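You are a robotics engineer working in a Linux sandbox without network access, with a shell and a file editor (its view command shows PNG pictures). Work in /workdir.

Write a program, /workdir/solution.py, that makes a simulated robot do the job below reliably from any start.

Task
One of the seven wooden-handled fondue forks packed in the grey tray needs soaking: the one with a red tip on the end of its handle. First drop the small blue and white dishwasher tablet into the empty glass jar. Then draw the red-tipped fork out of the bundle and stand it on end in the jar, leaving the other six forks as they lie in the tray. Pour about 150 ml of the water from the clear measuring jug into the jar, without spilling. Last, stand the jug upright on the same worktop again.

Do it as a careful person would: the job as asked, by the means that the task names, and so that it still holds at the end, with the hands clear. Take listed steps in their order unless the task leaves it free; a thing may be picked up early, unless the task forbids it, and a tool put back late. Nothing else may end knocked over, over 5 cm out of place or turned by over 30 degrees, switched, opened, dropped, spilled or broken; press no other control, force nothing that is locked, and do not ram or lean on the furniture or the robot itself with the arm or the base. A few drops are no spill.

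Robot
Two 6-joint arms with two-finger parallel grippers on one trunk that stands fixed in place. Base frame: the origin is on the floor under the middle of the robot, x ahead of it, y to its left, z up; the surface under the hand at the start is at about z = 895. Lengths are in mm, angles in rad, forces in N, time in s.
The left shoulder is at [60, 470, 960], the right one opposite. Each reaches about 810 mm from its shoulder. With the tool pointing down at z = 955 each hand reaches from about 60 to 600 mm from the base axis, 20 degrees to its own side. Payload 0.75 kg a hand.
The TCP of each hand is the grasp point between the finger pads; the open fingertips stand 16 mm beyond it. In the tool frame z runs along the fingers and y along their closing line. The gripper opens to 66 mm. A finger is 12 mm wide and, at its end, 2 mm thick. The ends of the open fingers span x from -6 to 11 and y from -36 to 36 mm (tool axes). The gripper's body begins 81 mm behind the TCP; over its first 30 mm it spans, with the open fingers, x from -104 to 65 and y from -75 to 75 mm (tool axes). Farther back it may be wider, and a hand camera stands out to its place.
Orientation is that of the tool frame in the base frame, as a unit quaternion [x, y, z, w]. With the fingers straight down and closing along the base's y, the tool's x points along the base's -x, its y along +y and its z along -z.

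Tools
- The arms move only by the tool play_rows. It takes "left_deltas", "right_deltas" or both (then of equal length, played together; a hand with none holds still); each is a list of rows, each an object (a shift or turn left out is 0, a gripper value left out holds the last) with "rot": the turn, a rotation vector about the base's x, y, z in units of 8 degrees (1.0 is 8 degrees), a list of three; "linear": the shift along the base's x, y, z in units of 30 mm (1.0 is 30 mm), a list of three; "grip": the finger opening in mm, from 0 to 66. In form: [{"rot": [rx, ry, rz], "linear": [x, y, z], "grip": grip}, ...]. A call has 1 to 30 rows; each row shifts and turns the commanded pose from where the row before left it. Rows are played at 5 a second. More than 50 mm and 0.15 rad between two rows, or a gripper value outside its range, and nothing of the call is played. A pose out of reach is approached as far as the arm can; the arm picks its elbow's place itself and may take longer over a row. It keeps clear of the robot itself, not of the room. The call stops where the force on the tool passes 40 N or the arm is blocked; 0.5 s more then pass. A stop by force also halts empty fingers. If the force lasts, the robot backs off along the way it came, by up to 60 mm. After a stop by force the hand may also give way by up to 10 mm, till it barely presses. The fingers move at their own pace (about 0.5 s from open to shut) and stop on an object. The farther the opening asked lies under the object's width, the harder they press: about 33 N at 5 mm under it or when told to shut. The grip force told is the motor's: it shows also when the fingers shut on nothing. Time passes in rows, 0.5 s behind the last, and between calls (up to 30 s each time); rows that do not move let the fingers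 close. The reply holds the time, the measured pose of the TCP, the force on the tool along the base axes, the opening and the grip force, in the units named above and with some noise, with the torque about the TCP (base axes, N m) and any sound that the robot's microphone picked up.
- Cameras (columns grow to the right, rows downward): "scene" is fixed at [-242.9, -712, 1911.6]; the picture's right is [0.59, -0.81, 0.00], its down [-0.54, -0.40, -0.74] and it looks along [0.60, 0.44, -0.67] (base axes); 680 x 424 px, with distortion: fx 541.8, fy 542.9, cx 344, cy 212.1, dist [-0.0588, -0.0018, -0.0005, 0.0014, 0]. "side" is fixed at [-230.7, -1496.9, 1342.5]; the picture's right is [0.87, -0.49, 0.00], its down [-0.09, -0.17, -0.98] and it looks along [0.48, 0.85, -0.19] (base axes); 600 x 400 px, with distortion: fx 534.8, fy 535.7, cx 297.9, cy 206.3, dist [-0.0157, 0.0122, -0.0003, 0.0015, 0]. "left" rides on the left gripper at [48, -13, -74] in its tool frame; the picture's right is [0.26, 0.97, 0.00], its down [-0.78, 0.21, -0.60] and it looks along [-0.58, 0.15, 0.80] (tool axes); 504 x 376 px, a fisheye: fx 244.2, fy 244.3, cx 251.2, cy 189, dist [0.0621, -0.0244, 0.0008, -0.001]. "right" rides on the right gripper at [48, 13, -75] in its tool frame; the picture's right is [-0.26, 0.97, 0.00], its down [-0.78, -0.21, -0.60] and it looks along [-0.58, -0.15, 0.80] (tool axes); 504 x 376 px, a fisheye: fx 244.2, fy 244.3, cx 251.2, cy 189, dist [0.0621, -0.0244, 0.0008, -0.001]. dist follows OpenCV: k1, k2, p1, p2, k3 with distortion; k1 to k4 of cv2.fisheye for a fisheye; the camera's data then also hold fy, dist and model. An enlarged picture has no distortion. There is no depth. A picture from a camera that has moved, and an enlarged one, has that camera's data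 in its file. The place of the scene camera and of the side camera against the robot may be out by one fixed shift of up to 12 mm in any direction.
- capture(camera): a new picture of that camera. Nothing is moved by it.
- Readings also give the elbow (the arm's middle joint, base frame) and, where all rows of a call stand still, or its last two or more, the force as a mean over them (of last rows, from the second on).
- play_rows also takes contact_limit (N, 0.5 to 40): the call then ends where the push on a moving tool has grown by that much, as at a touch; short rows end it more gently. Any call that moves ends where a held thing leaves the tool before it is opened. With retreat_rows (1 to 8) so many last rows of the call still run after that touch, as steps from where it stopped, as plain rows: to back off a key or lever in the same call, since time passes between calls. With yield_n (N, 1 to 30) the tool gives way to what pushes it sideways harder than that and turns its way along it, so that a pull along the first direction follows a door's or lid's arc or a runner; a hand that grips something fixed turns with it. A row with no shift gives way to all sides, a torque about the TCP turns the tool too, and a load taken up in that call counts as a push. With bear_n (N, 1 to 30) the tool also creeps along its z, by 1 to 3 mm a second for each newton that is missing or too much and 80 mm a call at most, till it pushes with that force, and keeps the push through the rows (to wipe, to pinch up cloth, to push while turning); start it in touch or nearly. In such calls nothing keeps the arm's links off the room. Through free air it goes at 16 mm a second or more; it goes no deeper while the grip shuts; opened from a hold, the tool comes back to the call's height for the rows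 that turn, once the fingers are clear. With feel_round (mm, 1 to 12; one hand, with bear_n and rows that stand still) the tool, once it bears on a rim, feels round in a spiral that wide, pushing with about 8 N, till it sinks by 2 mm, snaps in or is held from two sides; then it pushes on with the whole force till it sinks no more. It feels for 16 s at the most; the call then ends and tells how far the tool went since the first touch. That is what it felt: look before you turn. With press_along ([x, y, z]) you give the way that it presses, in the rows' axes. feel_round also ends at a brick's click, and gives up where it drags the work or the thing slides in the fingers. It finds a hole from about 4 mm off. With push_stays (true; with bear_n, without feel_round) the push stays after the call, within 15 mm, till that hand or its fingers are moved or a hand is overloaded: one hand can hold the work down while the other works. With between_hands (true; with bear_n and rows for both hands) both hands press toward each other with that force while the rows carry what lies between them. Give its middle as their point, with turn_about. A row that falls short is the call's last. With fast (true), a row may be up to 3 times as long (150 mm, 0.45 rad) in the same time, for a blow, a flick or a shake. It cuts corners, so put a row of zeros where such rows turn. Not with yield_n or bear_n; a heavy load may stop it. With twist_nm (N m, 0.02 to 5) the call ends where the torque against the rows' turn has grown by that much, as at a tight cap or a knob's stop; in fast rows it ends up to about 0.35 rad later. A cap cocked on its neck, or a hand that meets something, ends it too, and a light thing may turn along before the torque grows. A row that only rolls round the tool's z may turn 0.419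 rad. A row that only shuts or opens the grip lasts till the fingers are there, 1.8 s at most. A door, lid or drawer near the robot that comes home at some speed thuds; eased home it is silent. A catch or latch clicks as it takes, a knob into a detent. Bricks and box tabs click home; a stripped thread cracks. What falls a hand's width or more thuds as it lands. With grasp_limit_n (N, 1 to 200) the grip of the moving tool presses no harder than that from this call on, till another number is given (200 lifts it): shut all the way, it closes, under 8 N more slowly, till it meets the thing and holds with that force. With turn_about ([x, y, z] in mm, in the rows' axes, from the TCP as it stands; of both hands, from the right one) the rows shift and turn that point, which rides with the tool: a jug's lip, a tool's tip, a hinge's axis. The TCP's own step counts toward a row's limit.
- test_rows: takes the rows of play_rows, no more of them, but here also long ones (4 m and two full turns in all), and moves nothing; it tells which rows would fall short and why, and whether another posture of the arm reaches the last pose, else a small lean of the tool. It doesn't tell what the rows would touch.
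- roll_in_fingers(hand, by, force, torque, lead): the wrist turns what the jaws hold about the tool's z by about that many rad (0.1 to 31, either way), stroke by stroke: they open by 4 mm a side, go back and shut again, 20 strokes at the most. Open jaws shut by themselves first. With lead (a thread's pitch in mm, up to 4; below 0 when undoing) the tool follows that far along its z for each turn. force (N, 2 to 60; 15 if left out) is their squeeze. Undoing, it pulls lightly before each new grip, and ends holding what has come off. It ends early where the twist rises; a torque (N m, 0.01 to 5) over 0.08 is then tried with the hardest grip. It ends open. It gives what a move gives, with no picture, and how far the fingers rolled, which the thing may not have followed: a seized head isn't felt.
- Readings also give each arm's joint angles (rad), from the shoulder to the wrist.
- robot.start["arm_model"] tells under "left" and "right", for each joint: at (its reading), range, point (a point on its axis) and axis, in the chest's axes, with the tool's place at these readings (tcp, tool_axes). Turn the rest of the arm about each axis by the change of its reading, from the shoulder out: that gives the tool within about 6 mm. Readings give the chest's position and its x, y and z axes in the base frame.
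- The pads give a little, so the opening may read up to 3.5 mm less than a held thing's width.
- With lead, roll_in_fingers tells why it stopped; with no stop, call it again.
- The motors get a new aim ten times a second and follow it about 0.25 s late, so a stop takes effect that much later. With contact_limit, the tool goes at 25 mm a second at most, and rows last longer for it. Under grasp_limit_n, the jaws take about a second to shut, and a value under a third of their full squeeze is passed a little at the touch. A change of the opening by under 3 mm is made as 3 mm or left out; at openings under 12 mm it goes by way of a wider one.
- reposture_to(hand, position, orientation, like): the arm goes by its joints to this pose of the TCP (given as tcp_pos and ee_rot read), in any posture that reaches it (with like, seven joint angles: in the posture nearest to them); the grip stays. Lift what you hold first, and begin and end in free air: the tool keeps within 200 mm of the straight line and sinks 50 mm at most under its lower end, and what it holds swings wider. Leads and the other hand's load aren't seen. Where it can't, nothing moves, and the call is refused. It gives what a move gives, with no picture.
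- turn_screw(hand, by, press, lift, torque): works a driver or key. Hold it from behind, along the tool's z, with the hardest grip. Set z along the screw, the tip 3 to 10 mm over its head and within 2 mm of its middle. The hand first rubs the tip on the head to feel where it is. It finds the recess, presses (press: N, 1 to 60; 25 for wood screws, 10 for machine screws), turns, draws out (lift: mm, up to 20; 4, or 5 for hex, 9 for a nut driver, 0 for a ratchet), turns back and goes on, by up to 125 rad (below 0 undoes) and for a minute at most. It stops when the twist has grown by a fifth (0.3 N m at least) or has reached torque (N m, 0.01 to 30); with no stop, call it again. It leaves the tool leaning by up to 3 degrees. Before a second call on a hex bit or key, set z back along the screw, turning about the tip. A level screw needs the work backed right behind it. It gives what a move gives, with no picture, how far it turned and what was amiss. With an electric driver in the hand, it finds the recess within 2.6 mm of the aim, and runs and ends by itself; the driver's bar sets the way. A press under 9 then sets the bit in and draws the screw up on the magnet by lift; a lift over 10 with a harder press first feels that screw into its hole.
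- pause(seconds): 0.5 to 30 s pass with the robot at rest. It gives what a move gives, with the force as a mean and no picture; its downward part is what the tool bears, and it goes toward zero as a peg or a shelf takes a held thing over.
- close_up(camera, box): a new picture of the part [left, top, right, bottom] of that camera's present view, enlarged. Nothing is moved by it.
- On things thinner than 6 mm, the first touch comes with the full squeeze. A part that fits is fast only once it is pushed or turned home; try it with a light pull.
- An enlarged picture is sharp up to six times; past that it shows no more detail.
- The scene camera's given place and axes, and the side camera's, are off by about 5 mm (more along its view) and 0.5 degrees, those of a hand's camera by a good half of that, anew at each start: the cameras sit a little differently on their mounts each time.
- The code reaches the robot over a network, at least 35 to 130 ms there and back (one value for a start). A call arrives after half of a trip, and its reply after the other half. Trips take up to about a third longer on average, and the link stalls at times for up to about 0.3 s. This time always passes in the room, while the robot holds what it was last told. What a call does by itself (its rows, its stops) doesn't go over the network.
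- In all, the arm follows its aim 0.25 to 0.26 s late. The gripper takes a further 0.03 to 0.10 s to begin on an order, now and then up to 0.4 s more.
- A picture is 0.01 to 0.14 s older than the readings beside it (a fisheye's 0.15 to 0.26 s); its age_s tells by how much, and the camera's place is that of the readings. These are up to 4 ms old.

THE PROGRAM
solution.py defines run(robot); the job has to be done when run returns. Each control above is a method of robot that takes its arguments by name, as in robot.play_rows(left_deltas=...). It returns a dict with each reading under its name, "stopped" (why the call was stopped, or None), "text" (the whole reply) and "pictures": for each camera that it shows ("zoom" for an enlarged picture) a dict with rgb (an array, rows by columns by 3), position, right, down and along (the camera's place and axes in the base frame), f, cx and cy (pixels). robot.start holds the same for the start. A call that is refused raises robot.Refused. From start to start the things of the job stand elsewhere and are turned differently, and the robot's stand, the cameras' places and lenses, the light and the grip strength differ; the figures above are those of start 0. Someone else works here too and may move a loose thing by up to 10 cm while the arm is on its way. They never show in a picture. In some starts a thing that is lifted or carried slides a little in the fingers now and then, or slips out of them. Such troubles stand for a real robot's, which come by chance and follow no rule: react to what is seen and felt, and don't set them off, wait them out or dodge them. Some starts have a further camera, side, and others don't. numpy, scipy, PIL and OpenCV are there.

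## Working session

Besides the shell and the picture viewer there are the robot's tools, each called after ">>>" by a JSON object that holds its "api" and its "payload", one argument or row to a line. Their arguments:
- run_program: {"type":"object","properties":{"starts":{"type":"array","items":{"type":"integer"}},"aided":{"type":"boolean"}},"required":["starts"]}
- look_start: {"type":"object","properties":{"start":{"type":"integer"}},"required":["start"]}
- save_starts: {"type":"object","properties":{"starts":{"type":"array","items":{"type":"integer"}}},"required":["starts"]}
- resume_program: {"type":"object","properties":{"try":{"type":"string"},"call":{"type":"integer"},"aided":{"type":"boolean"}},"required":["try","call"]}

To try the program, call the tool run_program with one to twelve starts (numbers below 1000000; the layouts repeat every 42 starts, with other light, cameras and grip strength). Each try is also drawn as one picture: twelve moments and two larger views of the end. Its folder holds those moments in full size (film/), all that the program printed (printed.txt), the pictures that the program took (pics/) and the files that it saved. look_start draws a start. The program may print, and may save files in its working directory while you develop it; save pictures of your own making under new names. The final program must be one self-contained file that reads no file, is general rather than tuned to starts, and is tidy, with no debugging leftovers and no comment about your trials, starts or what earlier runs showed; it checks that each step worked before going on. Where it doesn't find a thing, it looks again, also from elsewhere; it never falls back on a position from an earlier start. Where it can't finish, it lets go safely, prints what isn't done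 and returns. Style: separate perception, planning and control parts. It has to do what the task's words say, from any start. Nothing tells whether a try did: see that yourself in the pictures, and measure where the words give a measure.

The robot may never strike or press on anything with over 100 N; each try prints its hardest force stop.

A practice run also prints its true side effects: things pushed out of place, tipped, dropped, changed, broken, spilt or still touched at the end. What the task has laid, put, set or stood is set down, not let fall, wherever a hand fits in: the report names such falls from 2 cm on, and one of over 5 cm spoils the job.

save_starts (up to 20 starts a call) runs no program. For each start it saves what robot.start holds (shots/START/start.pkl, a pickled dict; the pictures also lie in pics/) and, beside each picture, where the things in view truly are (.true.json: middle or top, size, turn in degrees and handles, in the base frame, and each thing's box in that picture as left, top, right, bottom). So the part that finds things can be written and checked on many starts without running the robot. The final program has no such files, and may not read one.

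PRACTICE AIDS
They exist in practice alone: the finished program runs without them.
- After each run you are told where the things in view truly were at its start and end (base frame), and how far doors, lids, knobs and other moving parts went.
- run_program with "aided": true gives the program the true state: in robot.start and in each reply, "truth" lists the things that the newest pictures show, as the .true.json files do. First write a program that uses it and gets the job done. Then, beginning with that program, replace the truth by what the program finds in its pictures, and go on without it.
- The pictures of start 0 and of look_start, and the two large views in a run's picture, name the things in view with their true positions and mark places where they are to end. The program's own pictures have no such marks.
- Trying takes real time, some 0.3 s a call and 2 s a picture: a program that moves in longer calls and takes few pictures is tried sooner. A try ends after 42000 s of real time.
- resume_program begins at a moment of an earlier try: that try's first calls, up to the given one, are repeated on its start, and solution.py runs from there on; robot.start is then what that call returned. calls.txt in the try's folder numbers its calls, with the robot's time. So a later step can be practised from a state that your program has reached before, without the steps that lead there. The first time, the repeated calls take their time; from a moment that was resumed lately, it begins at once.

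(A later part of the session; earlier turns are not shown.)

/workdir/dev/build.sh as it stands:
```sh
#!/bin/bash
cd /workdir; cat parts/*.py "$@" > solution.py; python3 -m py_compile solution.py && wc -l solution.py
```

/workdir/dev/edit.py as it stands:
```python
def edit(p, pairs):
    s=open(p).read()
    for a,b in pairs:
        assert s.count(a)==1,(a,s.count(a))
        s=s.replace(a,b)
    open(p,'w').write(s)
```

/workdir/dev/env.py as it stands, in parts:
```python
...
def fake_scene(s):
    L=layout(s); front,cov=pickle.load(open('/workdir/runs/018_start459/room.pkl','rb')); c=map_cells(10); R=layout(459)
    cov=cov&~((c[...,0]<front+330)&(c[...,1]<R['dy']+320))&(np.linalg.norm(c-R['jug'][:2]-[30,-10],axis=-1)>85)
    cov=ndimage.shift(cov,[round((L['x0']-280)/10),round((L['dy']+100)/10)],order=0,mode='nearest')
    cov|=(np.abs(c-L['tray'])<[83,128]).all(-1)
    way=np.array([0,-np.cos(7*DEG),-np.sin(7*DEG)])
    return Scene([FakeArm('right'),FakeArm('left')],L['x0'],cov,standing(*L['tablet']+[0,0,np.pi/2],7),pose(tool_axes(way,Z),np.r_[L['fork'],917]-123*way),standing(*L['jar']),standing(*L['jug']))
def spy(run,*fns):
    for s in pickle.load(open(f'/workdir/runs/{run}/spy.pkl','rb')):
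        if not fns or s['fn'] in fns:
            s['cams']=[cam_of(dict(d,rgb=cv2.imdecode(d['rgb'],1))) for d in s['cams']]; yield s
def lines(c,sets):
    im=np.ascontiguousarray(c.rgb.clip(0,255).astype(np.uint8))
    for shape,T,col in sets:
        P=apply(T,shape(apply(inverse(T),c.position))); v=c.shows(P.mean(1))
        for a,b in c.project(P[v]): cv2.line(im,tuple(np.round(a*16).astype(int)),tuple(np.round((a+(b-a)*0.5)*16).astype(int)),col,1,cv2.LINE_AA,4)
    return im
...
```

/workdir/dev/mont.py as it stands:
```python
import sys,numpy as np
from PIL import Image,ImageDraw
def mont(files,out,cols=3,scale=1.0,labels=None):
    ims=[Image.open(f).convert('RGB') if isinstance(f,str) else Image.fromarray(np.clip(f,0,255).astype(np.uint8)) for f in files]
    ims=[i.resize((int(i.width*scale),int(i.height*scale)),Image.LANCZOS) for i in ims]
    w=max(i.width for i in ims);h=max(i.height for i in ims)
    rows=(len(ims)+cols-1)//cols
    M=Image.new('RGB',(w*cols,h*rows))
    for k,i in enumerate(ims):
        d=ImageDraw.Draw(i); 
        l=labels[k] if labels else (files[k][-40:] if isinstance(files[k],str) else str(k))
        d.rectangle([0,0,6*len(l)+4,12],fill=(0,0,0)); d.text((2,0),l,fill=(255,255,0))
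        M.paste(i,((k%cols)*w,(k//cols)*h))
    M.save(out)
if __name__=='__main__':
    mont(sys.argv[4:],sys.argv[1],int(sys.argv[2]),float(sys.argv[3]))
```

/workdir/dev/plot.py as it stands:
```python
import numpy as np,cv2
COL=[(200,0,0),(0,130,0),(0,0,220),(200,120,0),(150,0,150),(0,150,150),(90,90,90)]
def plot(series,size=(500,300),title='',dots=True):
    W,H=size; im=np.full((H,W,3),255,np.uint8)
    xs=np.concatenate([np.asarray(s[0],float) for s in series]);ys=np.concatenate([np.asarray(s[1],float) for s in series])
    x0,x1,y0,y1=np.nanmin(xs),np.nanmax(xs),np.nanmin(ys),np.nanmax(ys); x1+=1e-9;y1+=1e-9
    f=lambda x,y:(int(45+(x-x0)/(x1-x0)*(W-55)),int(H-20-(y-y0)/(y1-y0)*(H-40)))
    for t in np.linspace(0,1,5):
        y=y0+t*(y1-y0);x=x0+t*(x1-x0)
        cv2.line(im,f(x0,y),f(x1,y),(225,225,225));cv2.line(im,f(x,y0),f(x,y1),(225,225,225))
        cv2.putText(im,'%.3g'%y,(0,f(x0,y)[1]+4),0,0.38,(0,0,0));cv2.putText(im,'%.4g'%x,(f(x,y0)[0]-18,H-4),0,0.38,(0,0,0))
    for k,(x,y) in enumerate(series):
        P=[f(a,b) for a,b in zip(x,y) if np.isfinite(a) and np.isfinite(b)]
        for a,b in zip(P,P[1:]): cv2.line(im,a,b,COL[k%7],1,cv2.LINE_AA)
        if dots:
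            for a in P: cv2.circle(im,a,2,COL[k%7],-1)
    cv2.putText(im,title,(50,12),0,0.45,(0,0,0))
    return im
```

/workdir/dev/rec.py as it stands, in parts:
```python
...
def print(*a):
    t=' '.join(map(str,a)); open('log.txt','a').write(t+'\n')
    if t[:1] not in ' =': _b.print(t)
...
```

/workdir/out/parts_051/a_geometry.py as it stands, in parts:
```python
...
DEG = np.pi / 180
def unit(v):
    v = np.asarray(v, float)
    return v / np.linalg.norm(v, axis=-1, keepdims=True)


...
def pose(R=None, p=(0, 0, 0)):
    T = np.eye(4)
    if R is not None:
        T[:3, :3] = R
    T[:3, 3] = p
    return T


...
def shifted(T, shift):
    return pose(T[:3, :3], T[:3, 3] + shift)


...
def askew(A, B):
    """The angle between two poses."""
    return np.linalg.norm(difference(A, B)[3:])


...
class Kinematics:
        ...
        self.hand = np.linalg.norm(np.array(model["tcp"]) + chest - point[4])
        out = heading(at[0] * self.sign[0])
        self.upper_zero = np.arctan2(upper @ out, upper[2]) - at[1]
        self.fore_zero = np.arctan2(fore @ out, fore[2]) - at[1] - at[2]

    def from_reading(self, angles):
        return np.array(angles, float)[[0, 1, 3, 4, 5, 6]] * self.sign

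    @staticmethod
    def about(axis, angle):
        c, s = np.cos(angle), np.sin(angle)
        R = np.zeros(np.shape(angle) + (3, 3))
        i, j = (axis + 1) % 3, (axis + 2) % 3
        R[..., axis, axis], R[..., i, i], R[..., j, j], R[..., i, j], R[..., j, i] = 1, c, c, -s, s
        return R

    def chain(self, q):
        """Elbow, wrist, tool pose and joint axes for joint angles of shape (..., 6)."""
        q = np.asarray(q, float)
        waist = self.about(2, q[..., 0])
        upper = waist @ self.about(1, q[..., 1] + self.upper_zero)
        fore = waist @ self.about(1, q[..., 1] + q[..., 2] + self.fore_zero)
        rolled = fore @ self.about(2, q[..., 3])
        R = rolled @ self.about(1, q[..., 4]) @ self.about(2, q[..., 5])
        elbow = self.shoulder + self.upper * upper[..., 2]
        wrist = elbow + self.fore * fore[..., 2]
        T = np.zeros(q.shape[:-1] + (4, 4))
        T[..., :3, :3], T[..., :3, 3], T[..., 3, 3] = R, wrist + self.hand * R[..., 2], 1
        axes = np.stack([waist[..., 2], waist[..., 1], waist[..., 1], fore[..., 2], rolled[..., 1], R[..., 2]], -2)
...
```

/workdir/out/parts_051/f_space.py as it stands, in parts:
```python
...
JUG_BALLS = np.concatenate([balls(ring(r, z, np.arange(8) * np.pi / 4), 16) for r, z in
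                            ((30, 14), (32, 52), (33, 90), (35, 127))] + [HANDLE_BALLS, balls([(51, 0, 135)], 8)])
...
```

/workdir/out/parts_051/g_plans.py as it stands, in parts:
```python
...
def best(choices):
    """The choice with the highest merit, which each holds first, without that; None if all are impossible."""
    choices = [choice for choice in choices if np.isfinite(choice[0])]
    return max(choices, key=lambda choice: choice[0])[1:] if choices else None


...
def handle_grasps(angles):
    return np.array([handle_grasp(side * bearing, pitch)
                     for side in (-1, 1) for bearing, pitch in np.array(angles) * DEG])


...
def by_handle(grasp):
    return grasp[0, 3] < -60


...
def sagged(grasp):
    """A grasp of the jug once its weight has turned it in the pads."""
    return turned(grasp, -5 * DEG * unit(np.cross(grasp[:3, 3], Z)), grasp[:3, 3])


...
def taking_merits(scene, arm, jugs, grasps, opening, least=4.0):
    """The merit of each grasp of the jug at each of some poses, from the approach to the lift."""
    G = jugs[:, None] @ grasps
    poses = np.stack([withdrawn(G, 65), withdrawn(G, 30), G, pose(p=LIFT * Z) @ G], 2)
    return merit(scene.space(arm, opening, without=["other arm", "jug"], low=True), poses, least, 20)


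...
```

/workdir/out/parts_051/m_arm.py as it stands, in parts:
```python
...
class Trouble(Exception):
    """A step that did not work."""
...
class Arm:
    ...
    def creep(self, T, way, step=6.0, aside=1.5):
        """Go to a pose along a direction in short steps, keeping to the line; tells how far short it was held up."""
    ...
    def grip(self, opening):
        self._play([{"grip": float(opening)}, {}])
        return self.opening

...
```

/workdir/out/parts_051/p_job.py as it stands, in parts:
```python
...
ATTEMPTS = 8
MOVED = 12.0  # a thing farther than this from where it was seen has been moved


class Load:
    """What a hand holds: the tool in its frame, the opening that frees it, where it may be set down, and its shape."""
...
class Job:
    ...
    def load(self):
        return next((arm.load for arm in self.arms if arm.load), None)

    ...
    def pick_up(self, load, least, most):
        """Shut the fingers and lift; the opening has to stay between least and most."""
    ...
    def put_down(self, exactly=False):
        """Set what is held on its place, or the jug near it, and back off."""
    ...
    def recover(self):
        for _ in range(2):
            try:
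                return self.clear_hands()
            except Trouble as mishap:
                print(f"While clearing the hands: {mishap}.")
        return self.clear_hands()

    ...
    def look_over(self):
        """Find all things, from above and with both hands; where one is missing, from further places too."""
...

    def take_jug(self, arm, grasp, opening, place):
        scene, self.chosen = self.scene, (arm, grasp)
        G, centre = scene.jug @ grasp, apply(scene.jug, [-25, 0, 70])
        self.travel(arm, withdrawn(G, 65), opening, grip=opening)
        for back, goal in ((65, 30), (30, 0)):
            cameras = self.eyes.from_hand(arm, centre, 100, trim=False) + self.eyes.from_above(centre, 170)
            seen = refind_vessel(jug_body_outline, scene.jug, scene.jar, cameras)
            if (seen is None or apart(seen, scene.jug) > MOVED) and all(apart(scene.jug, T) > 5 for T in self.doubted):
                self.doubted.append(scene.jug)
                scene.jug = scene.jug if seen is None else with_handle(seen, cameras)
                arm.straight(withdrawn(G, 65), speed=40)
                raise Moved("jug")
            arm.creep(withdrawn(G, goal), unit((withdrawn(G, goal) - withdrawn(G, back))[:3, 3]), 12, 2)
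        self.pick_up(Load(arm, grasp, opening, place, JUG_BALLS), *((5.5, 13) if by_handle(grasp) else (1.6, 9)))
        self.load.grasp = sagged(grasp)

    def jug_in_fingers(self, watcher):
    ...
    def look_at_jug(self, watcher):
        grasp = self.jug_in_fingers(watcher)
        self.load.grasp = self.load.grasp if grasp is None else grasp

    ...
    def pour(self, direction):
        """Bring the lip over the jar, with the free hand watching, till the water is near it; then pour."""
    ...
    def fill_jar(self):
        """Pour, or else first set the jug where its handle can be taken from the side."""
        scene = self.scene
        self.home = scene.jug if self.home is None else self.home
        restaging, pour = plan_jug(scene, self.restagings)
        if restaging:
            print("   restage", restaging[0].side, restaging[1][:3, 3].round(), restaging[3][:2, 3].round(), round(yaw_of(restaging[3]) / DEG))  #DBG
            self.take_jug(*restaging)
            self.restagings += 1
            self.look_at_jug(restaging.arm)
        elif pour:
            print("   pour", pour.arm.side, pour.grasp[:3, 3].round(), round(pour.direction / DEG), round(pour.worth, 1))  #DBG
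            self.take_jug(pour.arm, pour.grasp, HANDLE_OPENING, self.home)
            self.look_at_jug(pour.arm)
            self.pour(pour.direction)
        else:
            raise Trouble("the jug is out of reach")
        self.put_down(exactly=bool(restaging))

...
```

View /workdir/out/m.png

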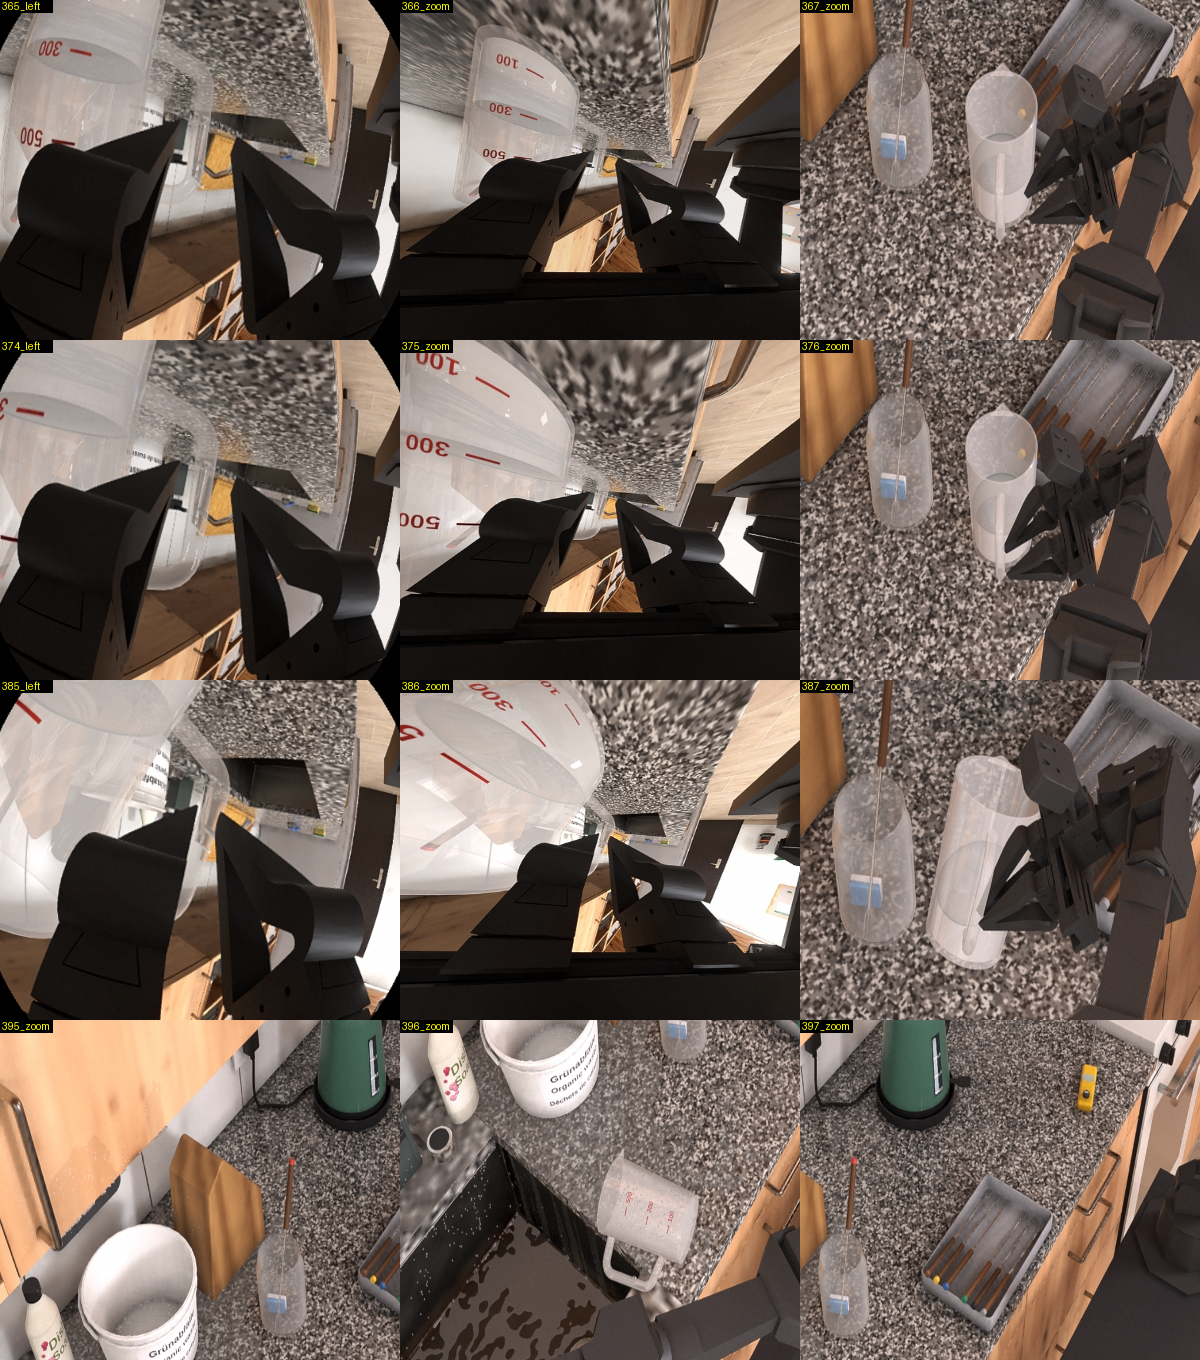

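```bash
cd /workdir && cat > dev/t_grips.py <<'E'
exec(open('/workdir/dev/env.py').read())
import pickle,glob,re
from mont import mont
out=[]
for f in sorted(glob.glob('runs/0[45]*/rec.pkl')):
    run_=f.split('/')[1]
    if run_[:3] in('043','044','045','046','048'): continue
    log=pickle.load(open(f,'rb'))
    for i,(n,k,r) in enumerate(log):
        for h in('left','right'):
            rows=k.get(h+'_deltas')
            if rows and len(rows)==2 and rows[0].get('grip')==0 and i+4<len(log):
                before=next(e[2][h+'_grip_width'] for e in log[i-1::-1] if h+'_grip_width' in e[2])
                if not 27<before<33: continue
                R=Rotation.from_quat(r[h+'_ee_rot']).as_matrix()
                if R[2,2]<-0.72: continue
                pic=next((e[2]['pictures'][h] for e in log[i:i+6] if e[0]=='capture' and h in e[2].get('pictures',{})),None)
                j=next(j for j in range(i,0,-1) if log[j][0]=='capture' and h in log[j][2].get('pictures',{}))
                pre=log[j][2]['pictures'][h]
                if pic is None: continue
                P=np.array([e[2][h+'_tcp_pos'] for e in log[j-1:i+1] if h+'_tcp_pos' in e[2] and e[0]!='capture'])
                a=unit(R[:,2]*[1,1,0]); s=np.cross(Z,a)
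                print(run_,i,h[0],'%.1f'%r[h+'_grip_width'],'p%.0f'%np.degrees(np.arcsin(-R[2,2])),'adv',((P[1:]-P[0])@a).round().astype(int),'side',((P[1:]-P[0])@s).round().astype(int),'up',(P[1:,2]-P[0,2]).round().astype(int))
                out.append((run_,i,h,r[h+'_grip_width'],log[i+2][2][h+'_grip_width'],np.degrees(np.arcsin(-R[2,2])),pic['rgb'],pre['rgb']))
pickle.dump(out,open('out/grips.pkl','wb'))
E
export OMP_NUM_THREADS=1; python3 dev/t_grips.py | sort -k4 -n
```

```text
049_start1174 384 r 7.2 p29 adv [12 24 30 30] side [-1 -2 -1 -1] up [3 0 2 2]
040_start1072 204 r 7.4 p29 adv [12 24 29 30] side [2 1 1 1] up [-2 -1 -1 -1]
047_start1088 286 l 7.4 p32 adv [12 25 29 31] side [ 0 -1 -2 -2] up [ 0 -1  0  0]
040_start1073 278 r 7.5 p20 adv [12 23 30 31] side [ 1  1  0 -1] up [-1  0  0  1]
041_start1081 206 r 7.5 p25 adv [13 25 30 31] side [3 1 2 1] up [1 2 0 0]
041_start1080 205 r 7.6 p23 adv [ 3 16 28 30 32] side [-1 -2 -2 -3 -4] up [1 2 3 2 2]
049_start1091 484 l 7.6 p30 adv [12 23 30 30] side [1 1 2 3] up [ 0 -1  1  2]
040_start1072 283 r 7.8 p29 adv [11 16 27 30 31] side [3 1 0 1 1] up [0 0 0 1 2]
041_start1078 280 l 7.8 p29 adv [11 24 28 29 30] side [3 1 2 1 1] up [ 0 -1  1  0  1]
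042_start1163 207 l 7.8 p36 adv [11 23 28 29] side [1 2 1 2] up [-2  0 -1 -1]
047_start1090 204 r 7.8 p19 adv [12 25 30 31] side [1 1 0 0] up [1 0 2 2]
050_start1135 350 r 7.8 p32 adv [11 24 29 30] side [-2 -2 -2 -2] up [-1 -2 -1 -1]
051_start1223 213 r 7.8 p30 adv [11 23 30 31] side [1 1 3 2] up [-1 -1 -1  0]
047_start1087 273 l 8.0 p24 adv [12 24 30 30] side [-3 -3 -3 -3] up [1 1 1 1]
049_start1194 457 l 8.0 p22 adv [12 16 28 29 30] side [-1 -1 -1 -1 -1] up [-3 -1  0 -1  0]
049_start1194 799 l 8.0 p21 adv [12 24 30 30] side [-1  0 -1 -1] up [0 0 0 2]
051_start1222 288 l 8.0 p41 adv [12 23 31 31] side [ 1 -1 -2 -2] up [-1  0  1  2]
040_start1074 210 l 8.1 p37 adv [12 25 31 31] side [2 0 2 2] up [0 0 0 0]
040_start1153 282 l 8.1 p30 adv [12 23 30 31] side [-1  0 -2 -2] up [-2 -2 -1  0]
041_start1077 275 l 8.1 p39 adv [11 23 30 30] side [ 2 -2  0  0] up [ 1  1 -1 -1]
042_start1085 239 r 8.1 p29 adv [12 23 30 30] side [ 0 -1 -2 -1] up [-1  1  0  1]
049_start1194 266 r 8.1 p20 adv [12 24 29 30] side [ 0  0  0 -1] up [1 1 0 1]
049_start1194 344 l 8.1 p32 adv [12 24 28 30 30] side [-1 -1 -1 -1 -1] up [0 1 1 0 1]
050_start1225 289 l 8.1 p19 adv [11 23 30 30] side [-1 -1 -2 -2] up [-1  1 -1 -1]
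042_start1163 282 l 8.2 p40 adv [12 24 30 30] side [2 1 2 3] up [ 1  0 -1  0]
049_start1091 407 r 8.2 p40 adv [12 24 30 30] side [1 1 0 0] up [0 0 1 1]
049_start1194 570 l 8.2 p32 adv [12 24 31 32] side [ 0 -1 -1 -1] up [ 0 -1  1  1]
050_start1220 333 r 8.2 p30 adv [11 23 30 31] side [0 0 2 2] up [-1 -1  0  1]
050_start1236 203 r 8.2 p20 adv [12 23 30 31] side [0 1 1 1] up [-1  0  0  0]
050_start1236 282 l 8.2 p32 adv [12 23 30 31] side [-1  0 -1 -1] up [0 0 1 2]
041_start1077 205 r 8.3 p39 adv [11 23 30 31] side [-2 -1  0  1] up [-2 -1  1  1]
042_start1083 258 r 8.3 p40 adv [12 22 28 29 30] side [ 2 -1  0  0  1] up [ 0 -2  0  0  1]
042_start1083 327 l 8.3 p40 adv [13 25 31 32] side [1 2 3 3] up [-1  0  0  1]
042_start1159 268 r 8.3 p25 adv [11 24 29 30] side [0 2 1 1] up [0 0 0 0]
047_start1087 200 r 8.3 p16 adv [11 15 27 28 29 29] side [ 1 -1  0 -1 -1 -1] up [-3  0 -2 -1  0  0]
047_start1088 211 r 8.3 p29 adv [13 24 31 32] side [0 1 2 2] up [0 0 0 1]
049_start1194 684 l 8.3 p42 adv [12 23 30 31] side [-1 -1 -1 -1] up [-2  0  0  0]
047_start1086 216 r 8.4 p39 adv [12 24 30 31] side [ 0 -1 -2 -1] up [0 1 0 1]
049_start1194 1028 l 8.4 p22 adv [12 24 27 30 30] side [ 1  0  0  0 -1] up [-1  0  0  0  1]
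047_start1166 295 r 8.5 p20 adv [11 23 29 30] side [-2 -1 -1 -2] up [0 1 0 1]
041_start1081 275 l 8.6 p20 adv [13 24 30 30] side [ 0 -2 -2 -3] up [ 1 -1  0  2]
042_start1084 277 r 8.6 p19 adv [11 23 29 30] side [1 2 0 2] up [-1  0  0  1]
049_start1201 201 r 8.6 p39 adv [12 24 29 30] side [-1 -1 -2 -1] up [ 0 -1 -1 -1]
050_start1241 319 r 8.9 p40 adv [12 25 29 30] side [3 1 2 2] up [-1  0 -1 -1]
049_start1091 305 l 9.4 p39 adv [12 25 26 29 31 32] side [-1  0 -2  0  0  0] up [-2 -4  0 -2 -1  0]
047_start1090 278 l 10.2 p36 adv [12 24 28 29 30] side [-1  0 -1  0  0] up [-2  0  0  0  0]
047_start1089 207 r 10.9 p39 adv [11 22 29 29] side [ 0  0 -1 -1] up [0 0 0 0]
042_start1085 315 l 11.0 p38 adv [12 23 29 31 31] side [0 0 0 1 1] up [-2  0  0  0  0]
050_start1257 219 r 11.0 p40 adv [11 22 27 29 30] side [ 1 -1  1  1  0] up [ 0  1 -1 -2 -1]
047_start1086 287 l 11.2 p42 adv [12 23 30 32 32] side [ 0 -1  1 -1 -1] up [1 1 0 1 1]
050_start1241 393 r 11.2 p40 adv [11 23 28 31 31] side [ 1  0 -1  0 -1] up [ 0 -1 -1 -1 -1]
051_start1224 217 r 11.3 p41 adv [12 24 30 31] side [0 2 1 0] up [1 2 0 0]
049_start1174 253 r 11.4 p30 adv [12 22 25 30 31] side [ 0 -2  1  0  2] up [-3 -2 -2 -1 -1]
051_start1221 245 r 11.4 p40 adv [12 16 26 30 31] side [-2  0  1 -1 -1] up [-1 -1  1  0  0]
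051_start1221 321 r 11.4 p30 adv [12 24 29 31] side [-2 -1  0  0] up [2 0 0 0]
040_start1071 329 r 11.5 p39 adv [12 23 29 30] side [ 0 -1 -2 -1] up [ 0 -1  0  1]
041_start1076 204 r 11.5 p38 adv [11 15 25 31 32] side [2 1 1 1 1] up [-3 -2  0  1  1]
049_start1111 307 l 11.5 p41 adv [12 22 29 30] side [ 0 -3 -1 -1] up [-2  0 -1 -1]
049_start1194 912 l 11.5 p32 adv [12 23 30 30] side [-1 -1 -1 -1] up [-1  0  0  1]
051_start1218 286 r 11.5 p22 adv [12 24 29 30] side [ 1 -1 -2 -2] up [0 1 1 1]
051_start1226 216 l 11.5 p31 adv [11 21 29 30] side [ 1 -2 -1  0] up [-2 -1 -2 -2]
049_start1091 221 r 11.6 p31 adv [12 23 30 32] side [1 1 1 1] up [2 0 0 1]
```

```bash
cd /workdir && python3 - <<'E'
import sys,cv2,pickle; sys.path.insert(0,'/workdir/dev')
from mont import mont
G={(g[0],g[1]):g for g in pickle.load(open('/workdir/out/grips.pkl','rb'))}
keys=[('047_start1089',207),('050_start1257',219),('050_start1241',393),('041_start1076',204),
('041_start1077',205),('042_start1083',258),('049_start1201',201),('049_start1091',407),
('049_start1174',253),('049_start1091',221),('051_start1223',213),('050_start1135',350)]
S=[G[k] for k in keys]
mont([cv2.resize(cv2.imdecode(g[6],1)[40:300,120:400],(350,325)) for g in S],'/workdir/out/m.png',4,1,['%s %d %.1f p%d'%(g[0],g[1],g[3],g[5]) for g in S])
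E
grep -n "class Figure" -A48 parts/f_space.py; sed -n 10,18p parts/d_things.py; grep -n "def tool_facing" -A8 parts/*.py
```

```text
38:class Figure:
39-    """An arm as balls, with its fingers at some opening (None leaves them out) and with what it holds."""
40-
41-    def __init__(self, arm, opening, held=NO_BALLS):
42-        self.kinematics = arm.kinematics
43-        camera = balls([apply(arm.mount, [0, 0, -8])], 17)
44-        sides = () if opening is None else (-1, 1)
45-        fingers = [(FINGER_BALLS + [0, opening / 2, 0, 0]) * [1, side, 1, 1] for side in sides]
46-        self.hand = np.concatenate([HAND_BALLS, camera, *fingers, held])
47-
48-    def at(self, q):
49-        """The links and the hand at joint angles (n, 6)."""
50-        elbow, wrist, T, _ = self.kinematics.chain(q)
51-        joints = np.stack([np.broadcast_to(self.kinematics.shoulder, elbow.shape), elbow, wrist], -2)
52-        shares = np.array([(1, 0, 0), (0.7, 0.3, 0), (0.35, 0.65, 0), (0, 1, 0), (0, 0.8, 0.2), (0, 0.6, 0.4),
53-                           (0, 0.4, 0.6), (0, 0.2, 0.8), (0, 0, 1)])
54-        return balls(shares @ joints, np.array([75, 50, 50, 50, 38, 36, 40, 36, 38])), placed(T, self.hand)
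55-
56-    def whole(self, q):
57-        return np.concatenate(self.at(np.atleast_2d(q)), 1).reshape(-1, 4)
58-
59-
60-def ease(kinematics, q):
61-    """1 in a comfortable posture, down to 0 at a joint's end, a straight wrist or a stretched elbow."""
62-    measures = [(kinematics.slack(q) - 0.04) / 0.25, (q[..., 4] - 0.2) / 0.35, (kinematics.bend(q) - 0.4) / 0.5]
63-    return np.nan_to_num(np.minimum(np.min(measures, 0), 1), nan=-1.0)
64-
65-
66-class Room:
67-    """What stands still: the wall, the cupboards over the worktop, and whatever hides the worktop's back half."""
68-
69-    CELL, TALL = 10, 260.0
70-    BACK_HALF, CUPBOARDS, WALL = 310, 230, 600  # from the worktop's front edge
71-    CUPBOARD_FOOT = 1375.0
72-
73-    def __init__(self, front, covered):
74-        self.front, self.covered = front, covered
75-        back = map_cells(self.CELL)[..., 0] > front + self.BACK_HALF
76-        self.to_tall = ndimage.distance_transform_edt(~(covered & back)) * self.CELL - self.CELL
77-        self.to_covered = ndimage.distance_transform_edt(~covered) * self.CELL - self.CELL
78-
79-    def _lookup(self, layer, points):
80-        cells = (points[..., :2] - MAP_FROM + 0.5) / self.CELL - 0.5
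81-        return ndimage.map_coordinates(layer, np.moveaxis(cells, -1, 0), order=1, mode="nearest")
82-
83-    def bare_around(self, points):
84-        return self._lookup(self.to_covered, np.asarray(points, float))
85-
86-    def covered_near(self, centre, radius):
JAR_HEIGHT, JAR_FLOOR, JAR_BORE, JAR_MOUTH = 125.0, 6.0, 40.0, 35.0
JAR_PROFILE = np.array([(43, 2), (44, 10), (44, 97), (38, 110), (38, JAR_HEIGHT)])  # radius, height
JUG_HEIGHT = 140.0
JUG_PROFILE = np.array([(43, 1), (48, JUG_HEIGHT)])
JUG_HANDLE = np.array([(-52, 0, 118.7), (-73, 0, 117.5), (-83, 0, 114), (-88, 0, 105), (-87.3, 0, 87),
                       (-86.7, 0, 68), (-86, 0, 50), (-82, 0, 40), (-73, 0, 34.5), (-50, 0, 30)])
HANDLE_RADIUS = 6.2
FORK_LENGTH, FORK_HANDLE, FORK_RADIUS = 246.0, 100.0, 5.0
FORK_LINE = np.outer(np.arange(2, 175, 12), Z)
parts/a_geometry.py:102:def tool_facing(yaw, lean):
parts/a_geometry.py-103-    """Fingers down and leaning out towards yaw, with the camera looking that way."""
parts/a_geometry.py-104-    return tool_axes(np.sin(lean) * heading(yaw) - np.cos(lean) * Z, heading(yaw + np.pi / 2))
parts/a_geometry.py-105-
parts/a_geometry.py-106-
parts/a_geometry.py-107-class Kinematics:
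parts/a_geometry.py-108-    """One arm: waist, shoulder, elbow and a spherical wrist, measured off the robot's arm model."""
parts/a_geometry.py-109-
parts/a_geometry.py-110-    def __init__(self, model, chest):
```

View /workdir/out/m.png

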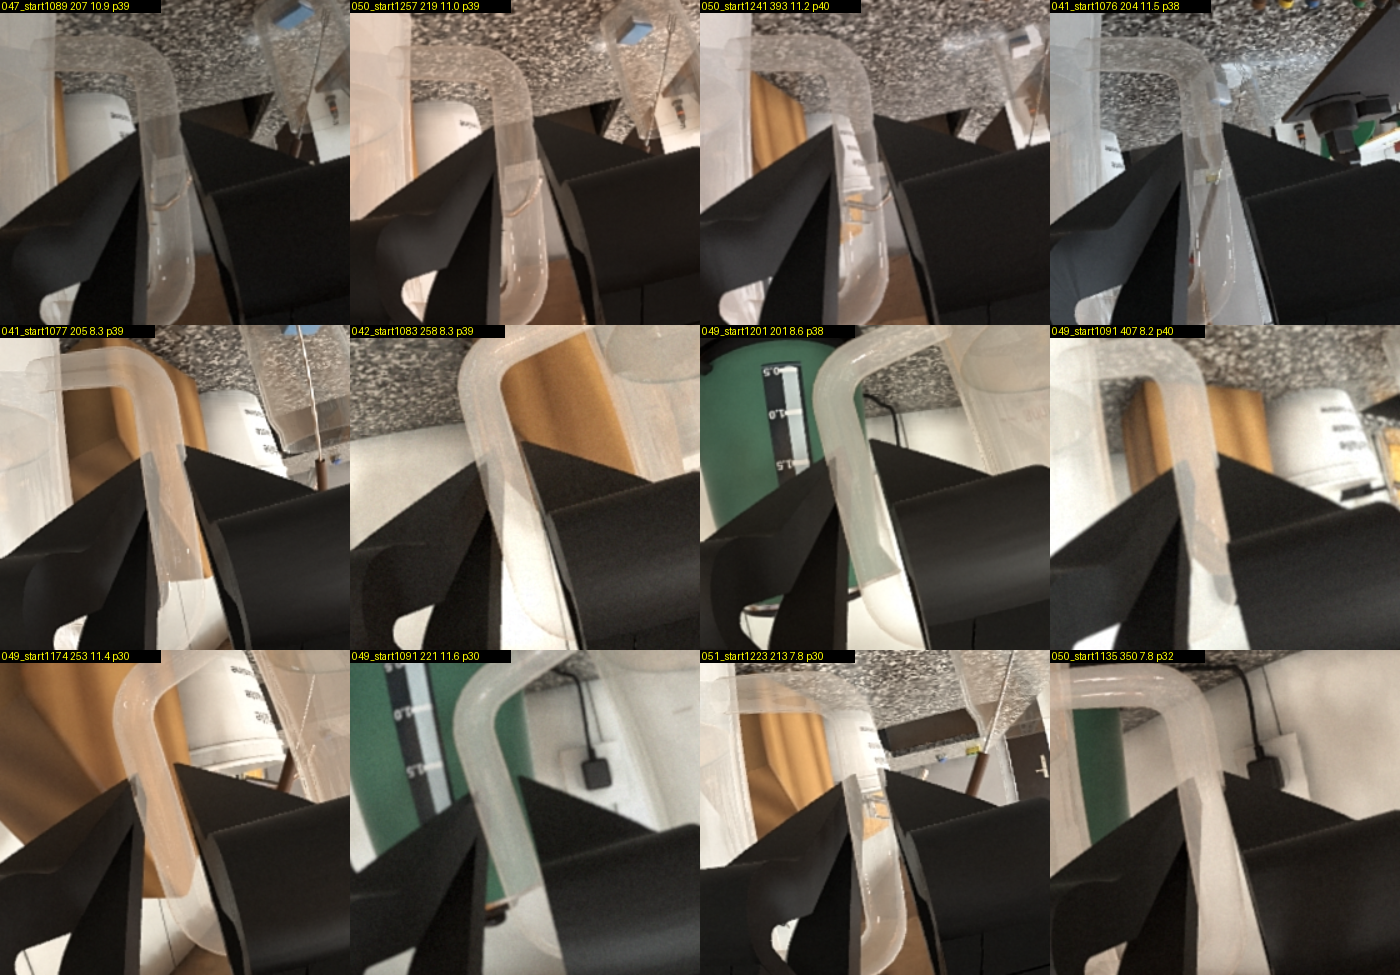

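```bash
cd /workdir; cat > dev/t_v.py <<'E'
exec(open('/workdir/dev/env.py').read())
ims=[];names=[]
for s in list(spy(sys.argv[1],'held_jug'))[int(sys.argv[2]):int(sys.argv[3])]:
    exp_,tool=s['args'][:2]
    for c in s['cams']:
        sets=[(jug_outline,exp_,(255,0,0))]+([(jug_outline,s['res'],(0,255,0))] if s['res'] is not None else [])
        ims.append(cv2.resize(c.rgb.clip(0,255).astype(np.uint8),(350,350))); ims.append(cv2.resize(lines(c,sets),(350,350))); names+=[str(s['i'])]*2
mont(ims,'out/m.png',4,1,names)
E
OMP_NUM_THREADS=1 python3 dev/t_v.py 051_start1218 0 2; grep -n "^SURE" parts/*.py; grep -n "def fit_thing" -A45 parts/b_outline.py
```

```text
parts/d_things.py:21:SURE = 0.95  # the evidence under an outline that shows a vessel is there
```

View /workdir/out/m.png

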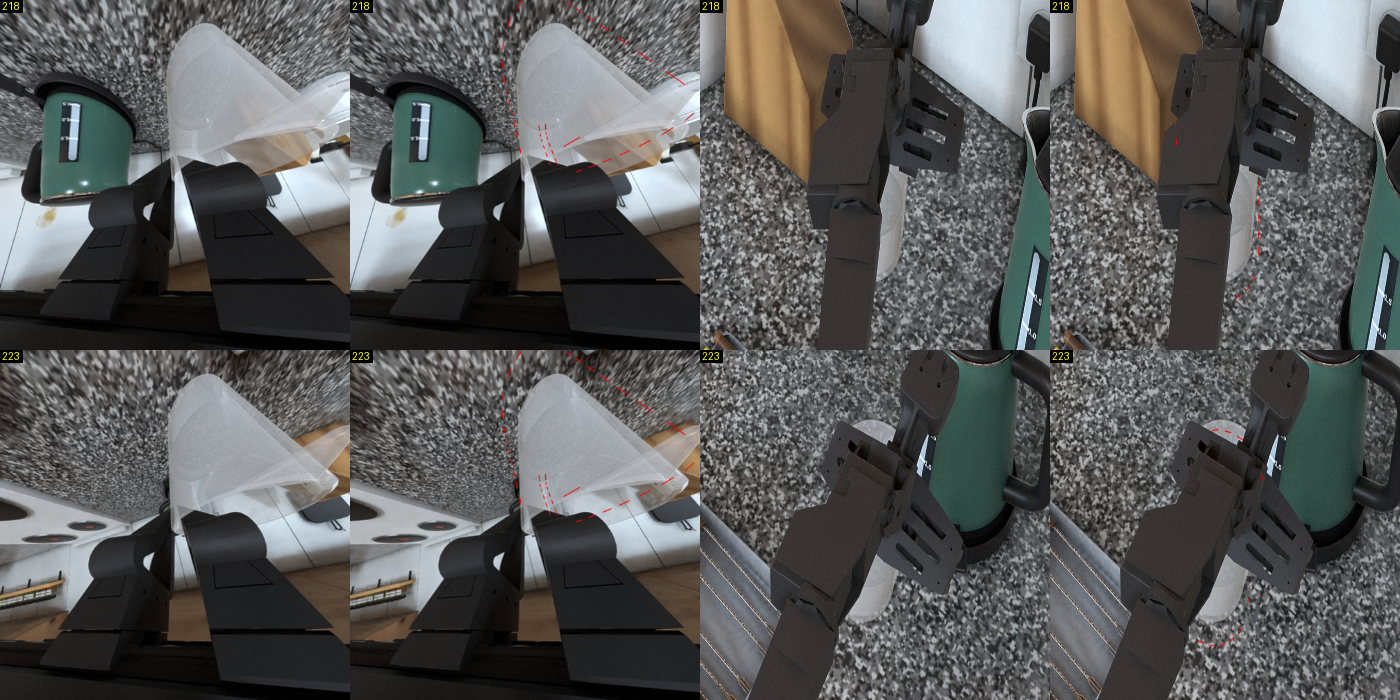

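```bash
cd /workdir && cat dev/edit.py && python3 - <<'E'
import sys; sys.path.insert(0,'dev')
from edit import edit
edit('parts/p_job.py',[
('''MOVED = 12.0  # a thing farther than this from where it was seen has been moved
''','''MOVED = 12.0  # a thing farther than this from where it was seen has been moved
TIP_HOLD = 9.2  # fingers that stay wider than this have the jug's handle between their very tips
'''),
('''    def take_jug(self, arm, grasp, opening, place):
''','''    @staticmethod
    def seat_handle(arm):
        """Shut the fingers on the handle; if only their tips have it, ease them and reach in farther."""
        for _ in range(2):
            if not TIP_HOLD < arm.grip(0) < 13:
                return
            print("      reach in", arm.opening)  #DBG
            arm.grip(19)
            way = unit(arm.pose[:3, 2] * [1, 1, 0])
            arm.creep(shifted(arm.pose, 7 * way), way, 7, 2)

    def take_jug(self, arm, grasp, opening, place):
'''),
('''        self.pick_up(Load(arm, grasp, opening, place, JUG_BALLS), *((5.5, 13) if by_handle(grasp) else (1.6, 9)))
        self.load.grasp = sagged(grasp)
''','''        if by_handle(grasp):
            self.seat_handle(arm)
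        load = Load(arm, grasp, opening, scene.jug, JUG_BALLS)
        self.pick_up(load, *((5.5, 13) if by_handle(grasp) else (1.6, 9)))
        load.grasp = sagged(grasp)
        self.look_at_jug(arm)
        if by_handle(grasp) and askew(load.grasp, grasp) > 18 * DEG:
            raise Trouble("the jug hangs askew in the fingers")
        load.place = place
'''),
('''            self.restagings += 1
            self.look_at_jug(restaging.arm)
''','''            self.restagings += 1
'''),
('''            self.look_at_jug(pour.arm)
''',''),
])
E
cat > exp/e20.py <<'E'


def run(robot):
    job=Job(robot); job.look_over()
    for b,p in ((90,40),(100,30),(100,20),(90,40),(100,30)):
        sc=job.scene; J=sc.jug
        o=best([(taking_merits(sc,a,J[None],g[None],30)[0,0],a,g) for a in sc.arms for g in handle_grasps([(b,p)])])
        if o is None: print('hold',b,p,'no'); continue
        arm,g=o
        try:
            job.take_jug(arm,g,30,J)
            print('hold',b,p,arm.side,'opening',arm.opening,'askew',round(askew(job.load.grasp,g)/DEG,1),(job.load.grasp[:3,3]-g[:3,3]).round(1))
            job.put_down(True)
        except Trouble as e: print('hold',b,p,e); job.recover()
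        job.look_over()
E
cat > dev/t_holds.py <<'E'
exec(open('/workdir/dev/env.py').read())
for s in range(42):
    sc=fake_scene(s); J=sc.jug
    print(s,[round(float(max(taking_merits(sc,a,J[None],handle_grasps([h]),30)[0].max() for a in sc.arms)),1) for h in ((90,40),(100,30),(100,20))],end=' | ')
E
OMP_NUM_THREADS=1 python3 dev/t_holds.py; sed -n 95,101p parts/a_geometry.py; grep -n "def askew" -A4 parts/*.py
```

```text
def edit(p, pairs):
    s=open(p).read()
    for a,b in pairs:
        assert s.count(a)==1,(a,s.count(a))
        s=s.replace(a,b)
    open(p,'w').write(s)
0 [-inf, -inf, -inf] | 1 [-inf, -inf, -inf] | 2 [-inf, -inf, -inf] | 3 [2.0, 1.5, -inf] | 4 [-inf, 1.5, 1.4] | 5 [2.0, 2.0, 2.0] | 6 [2.0, 1.4, -inf] | 7 [-inf, -inf, -inf] | 8 [1.2, 1.5, -inf] | 9 [1.8, 1.7, -inf] | 10 [1.2, 2.0, 2.0] | 11 [1.9, 1.5, -inf] | 12 [2.0, 2.0, 2.0] | 13 [2.0, 2.0, 2.0] | 14 [-inf, -inf, -inf] | 15 [-inf, 1.2, -inf] | 16 [1.6, -inf, -inf] | 17 [2.0, 2.0, 1.7] | 18 [1.4, -inf, -inf] | 19 [-inf, -inf, -inf] | 20 [-inf, -inf, -inf] | 21 [-inf, -inf, -inf] | 22 [1.9, 1.5, -inf] | 23 [-inf, -inf, -inf] | 24 [1.9, 1.3, -inf] | 25 [-inf, -inf, -inf] | 26 [2.0, -inf, -inf] | 27 [1.8, 1.8, 1.9] | 28 [-inf, 1.1, -inf] | 29 [-inf, -inf, -inf] | 30 [2.0, 1.2, -inf] | 31 [1.2, -inf, 1.3] | 32 [-inf, -inf, -inf] | 33 [1.9, 1.5, -inf] | 34 [-inf, -inf, -inf] | 35 [1.9, 1.2, -inf] | 36 [2.0, 1.8, 1.4] | 37 [1.4, 1.3, 1.6] | 38 [2.0, 1.6, 1.7] | 39 [2.0, 2.0, 2.0] | 40 [1.8, 2.0, 2.0] | 41 [1.4, 2.0, 2.0] | def tool_axes(along, closing):
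    """The tool's rotation with its fingers along one direction and closing near another."""
    z = unit(along)
    y = unit(closing - (closing @ z) * z)
    return np.column_stack([np.cross(y, z), y, z])


parts/a_geometry.py:82:def askew(A, B):
parts/a_geometry.py-83-    """The angle between two poses."""
parts/a_geometry.py-84-    return np.linalg.norm(difference(A, B)[3:])
parts/a_geometry.py-85-
parts/a_geometry.py-86-
```

```bash
cd /workdir && dev/build.sh exp/e20.py dev/rec.py
```

```text
2632 solution.py
```

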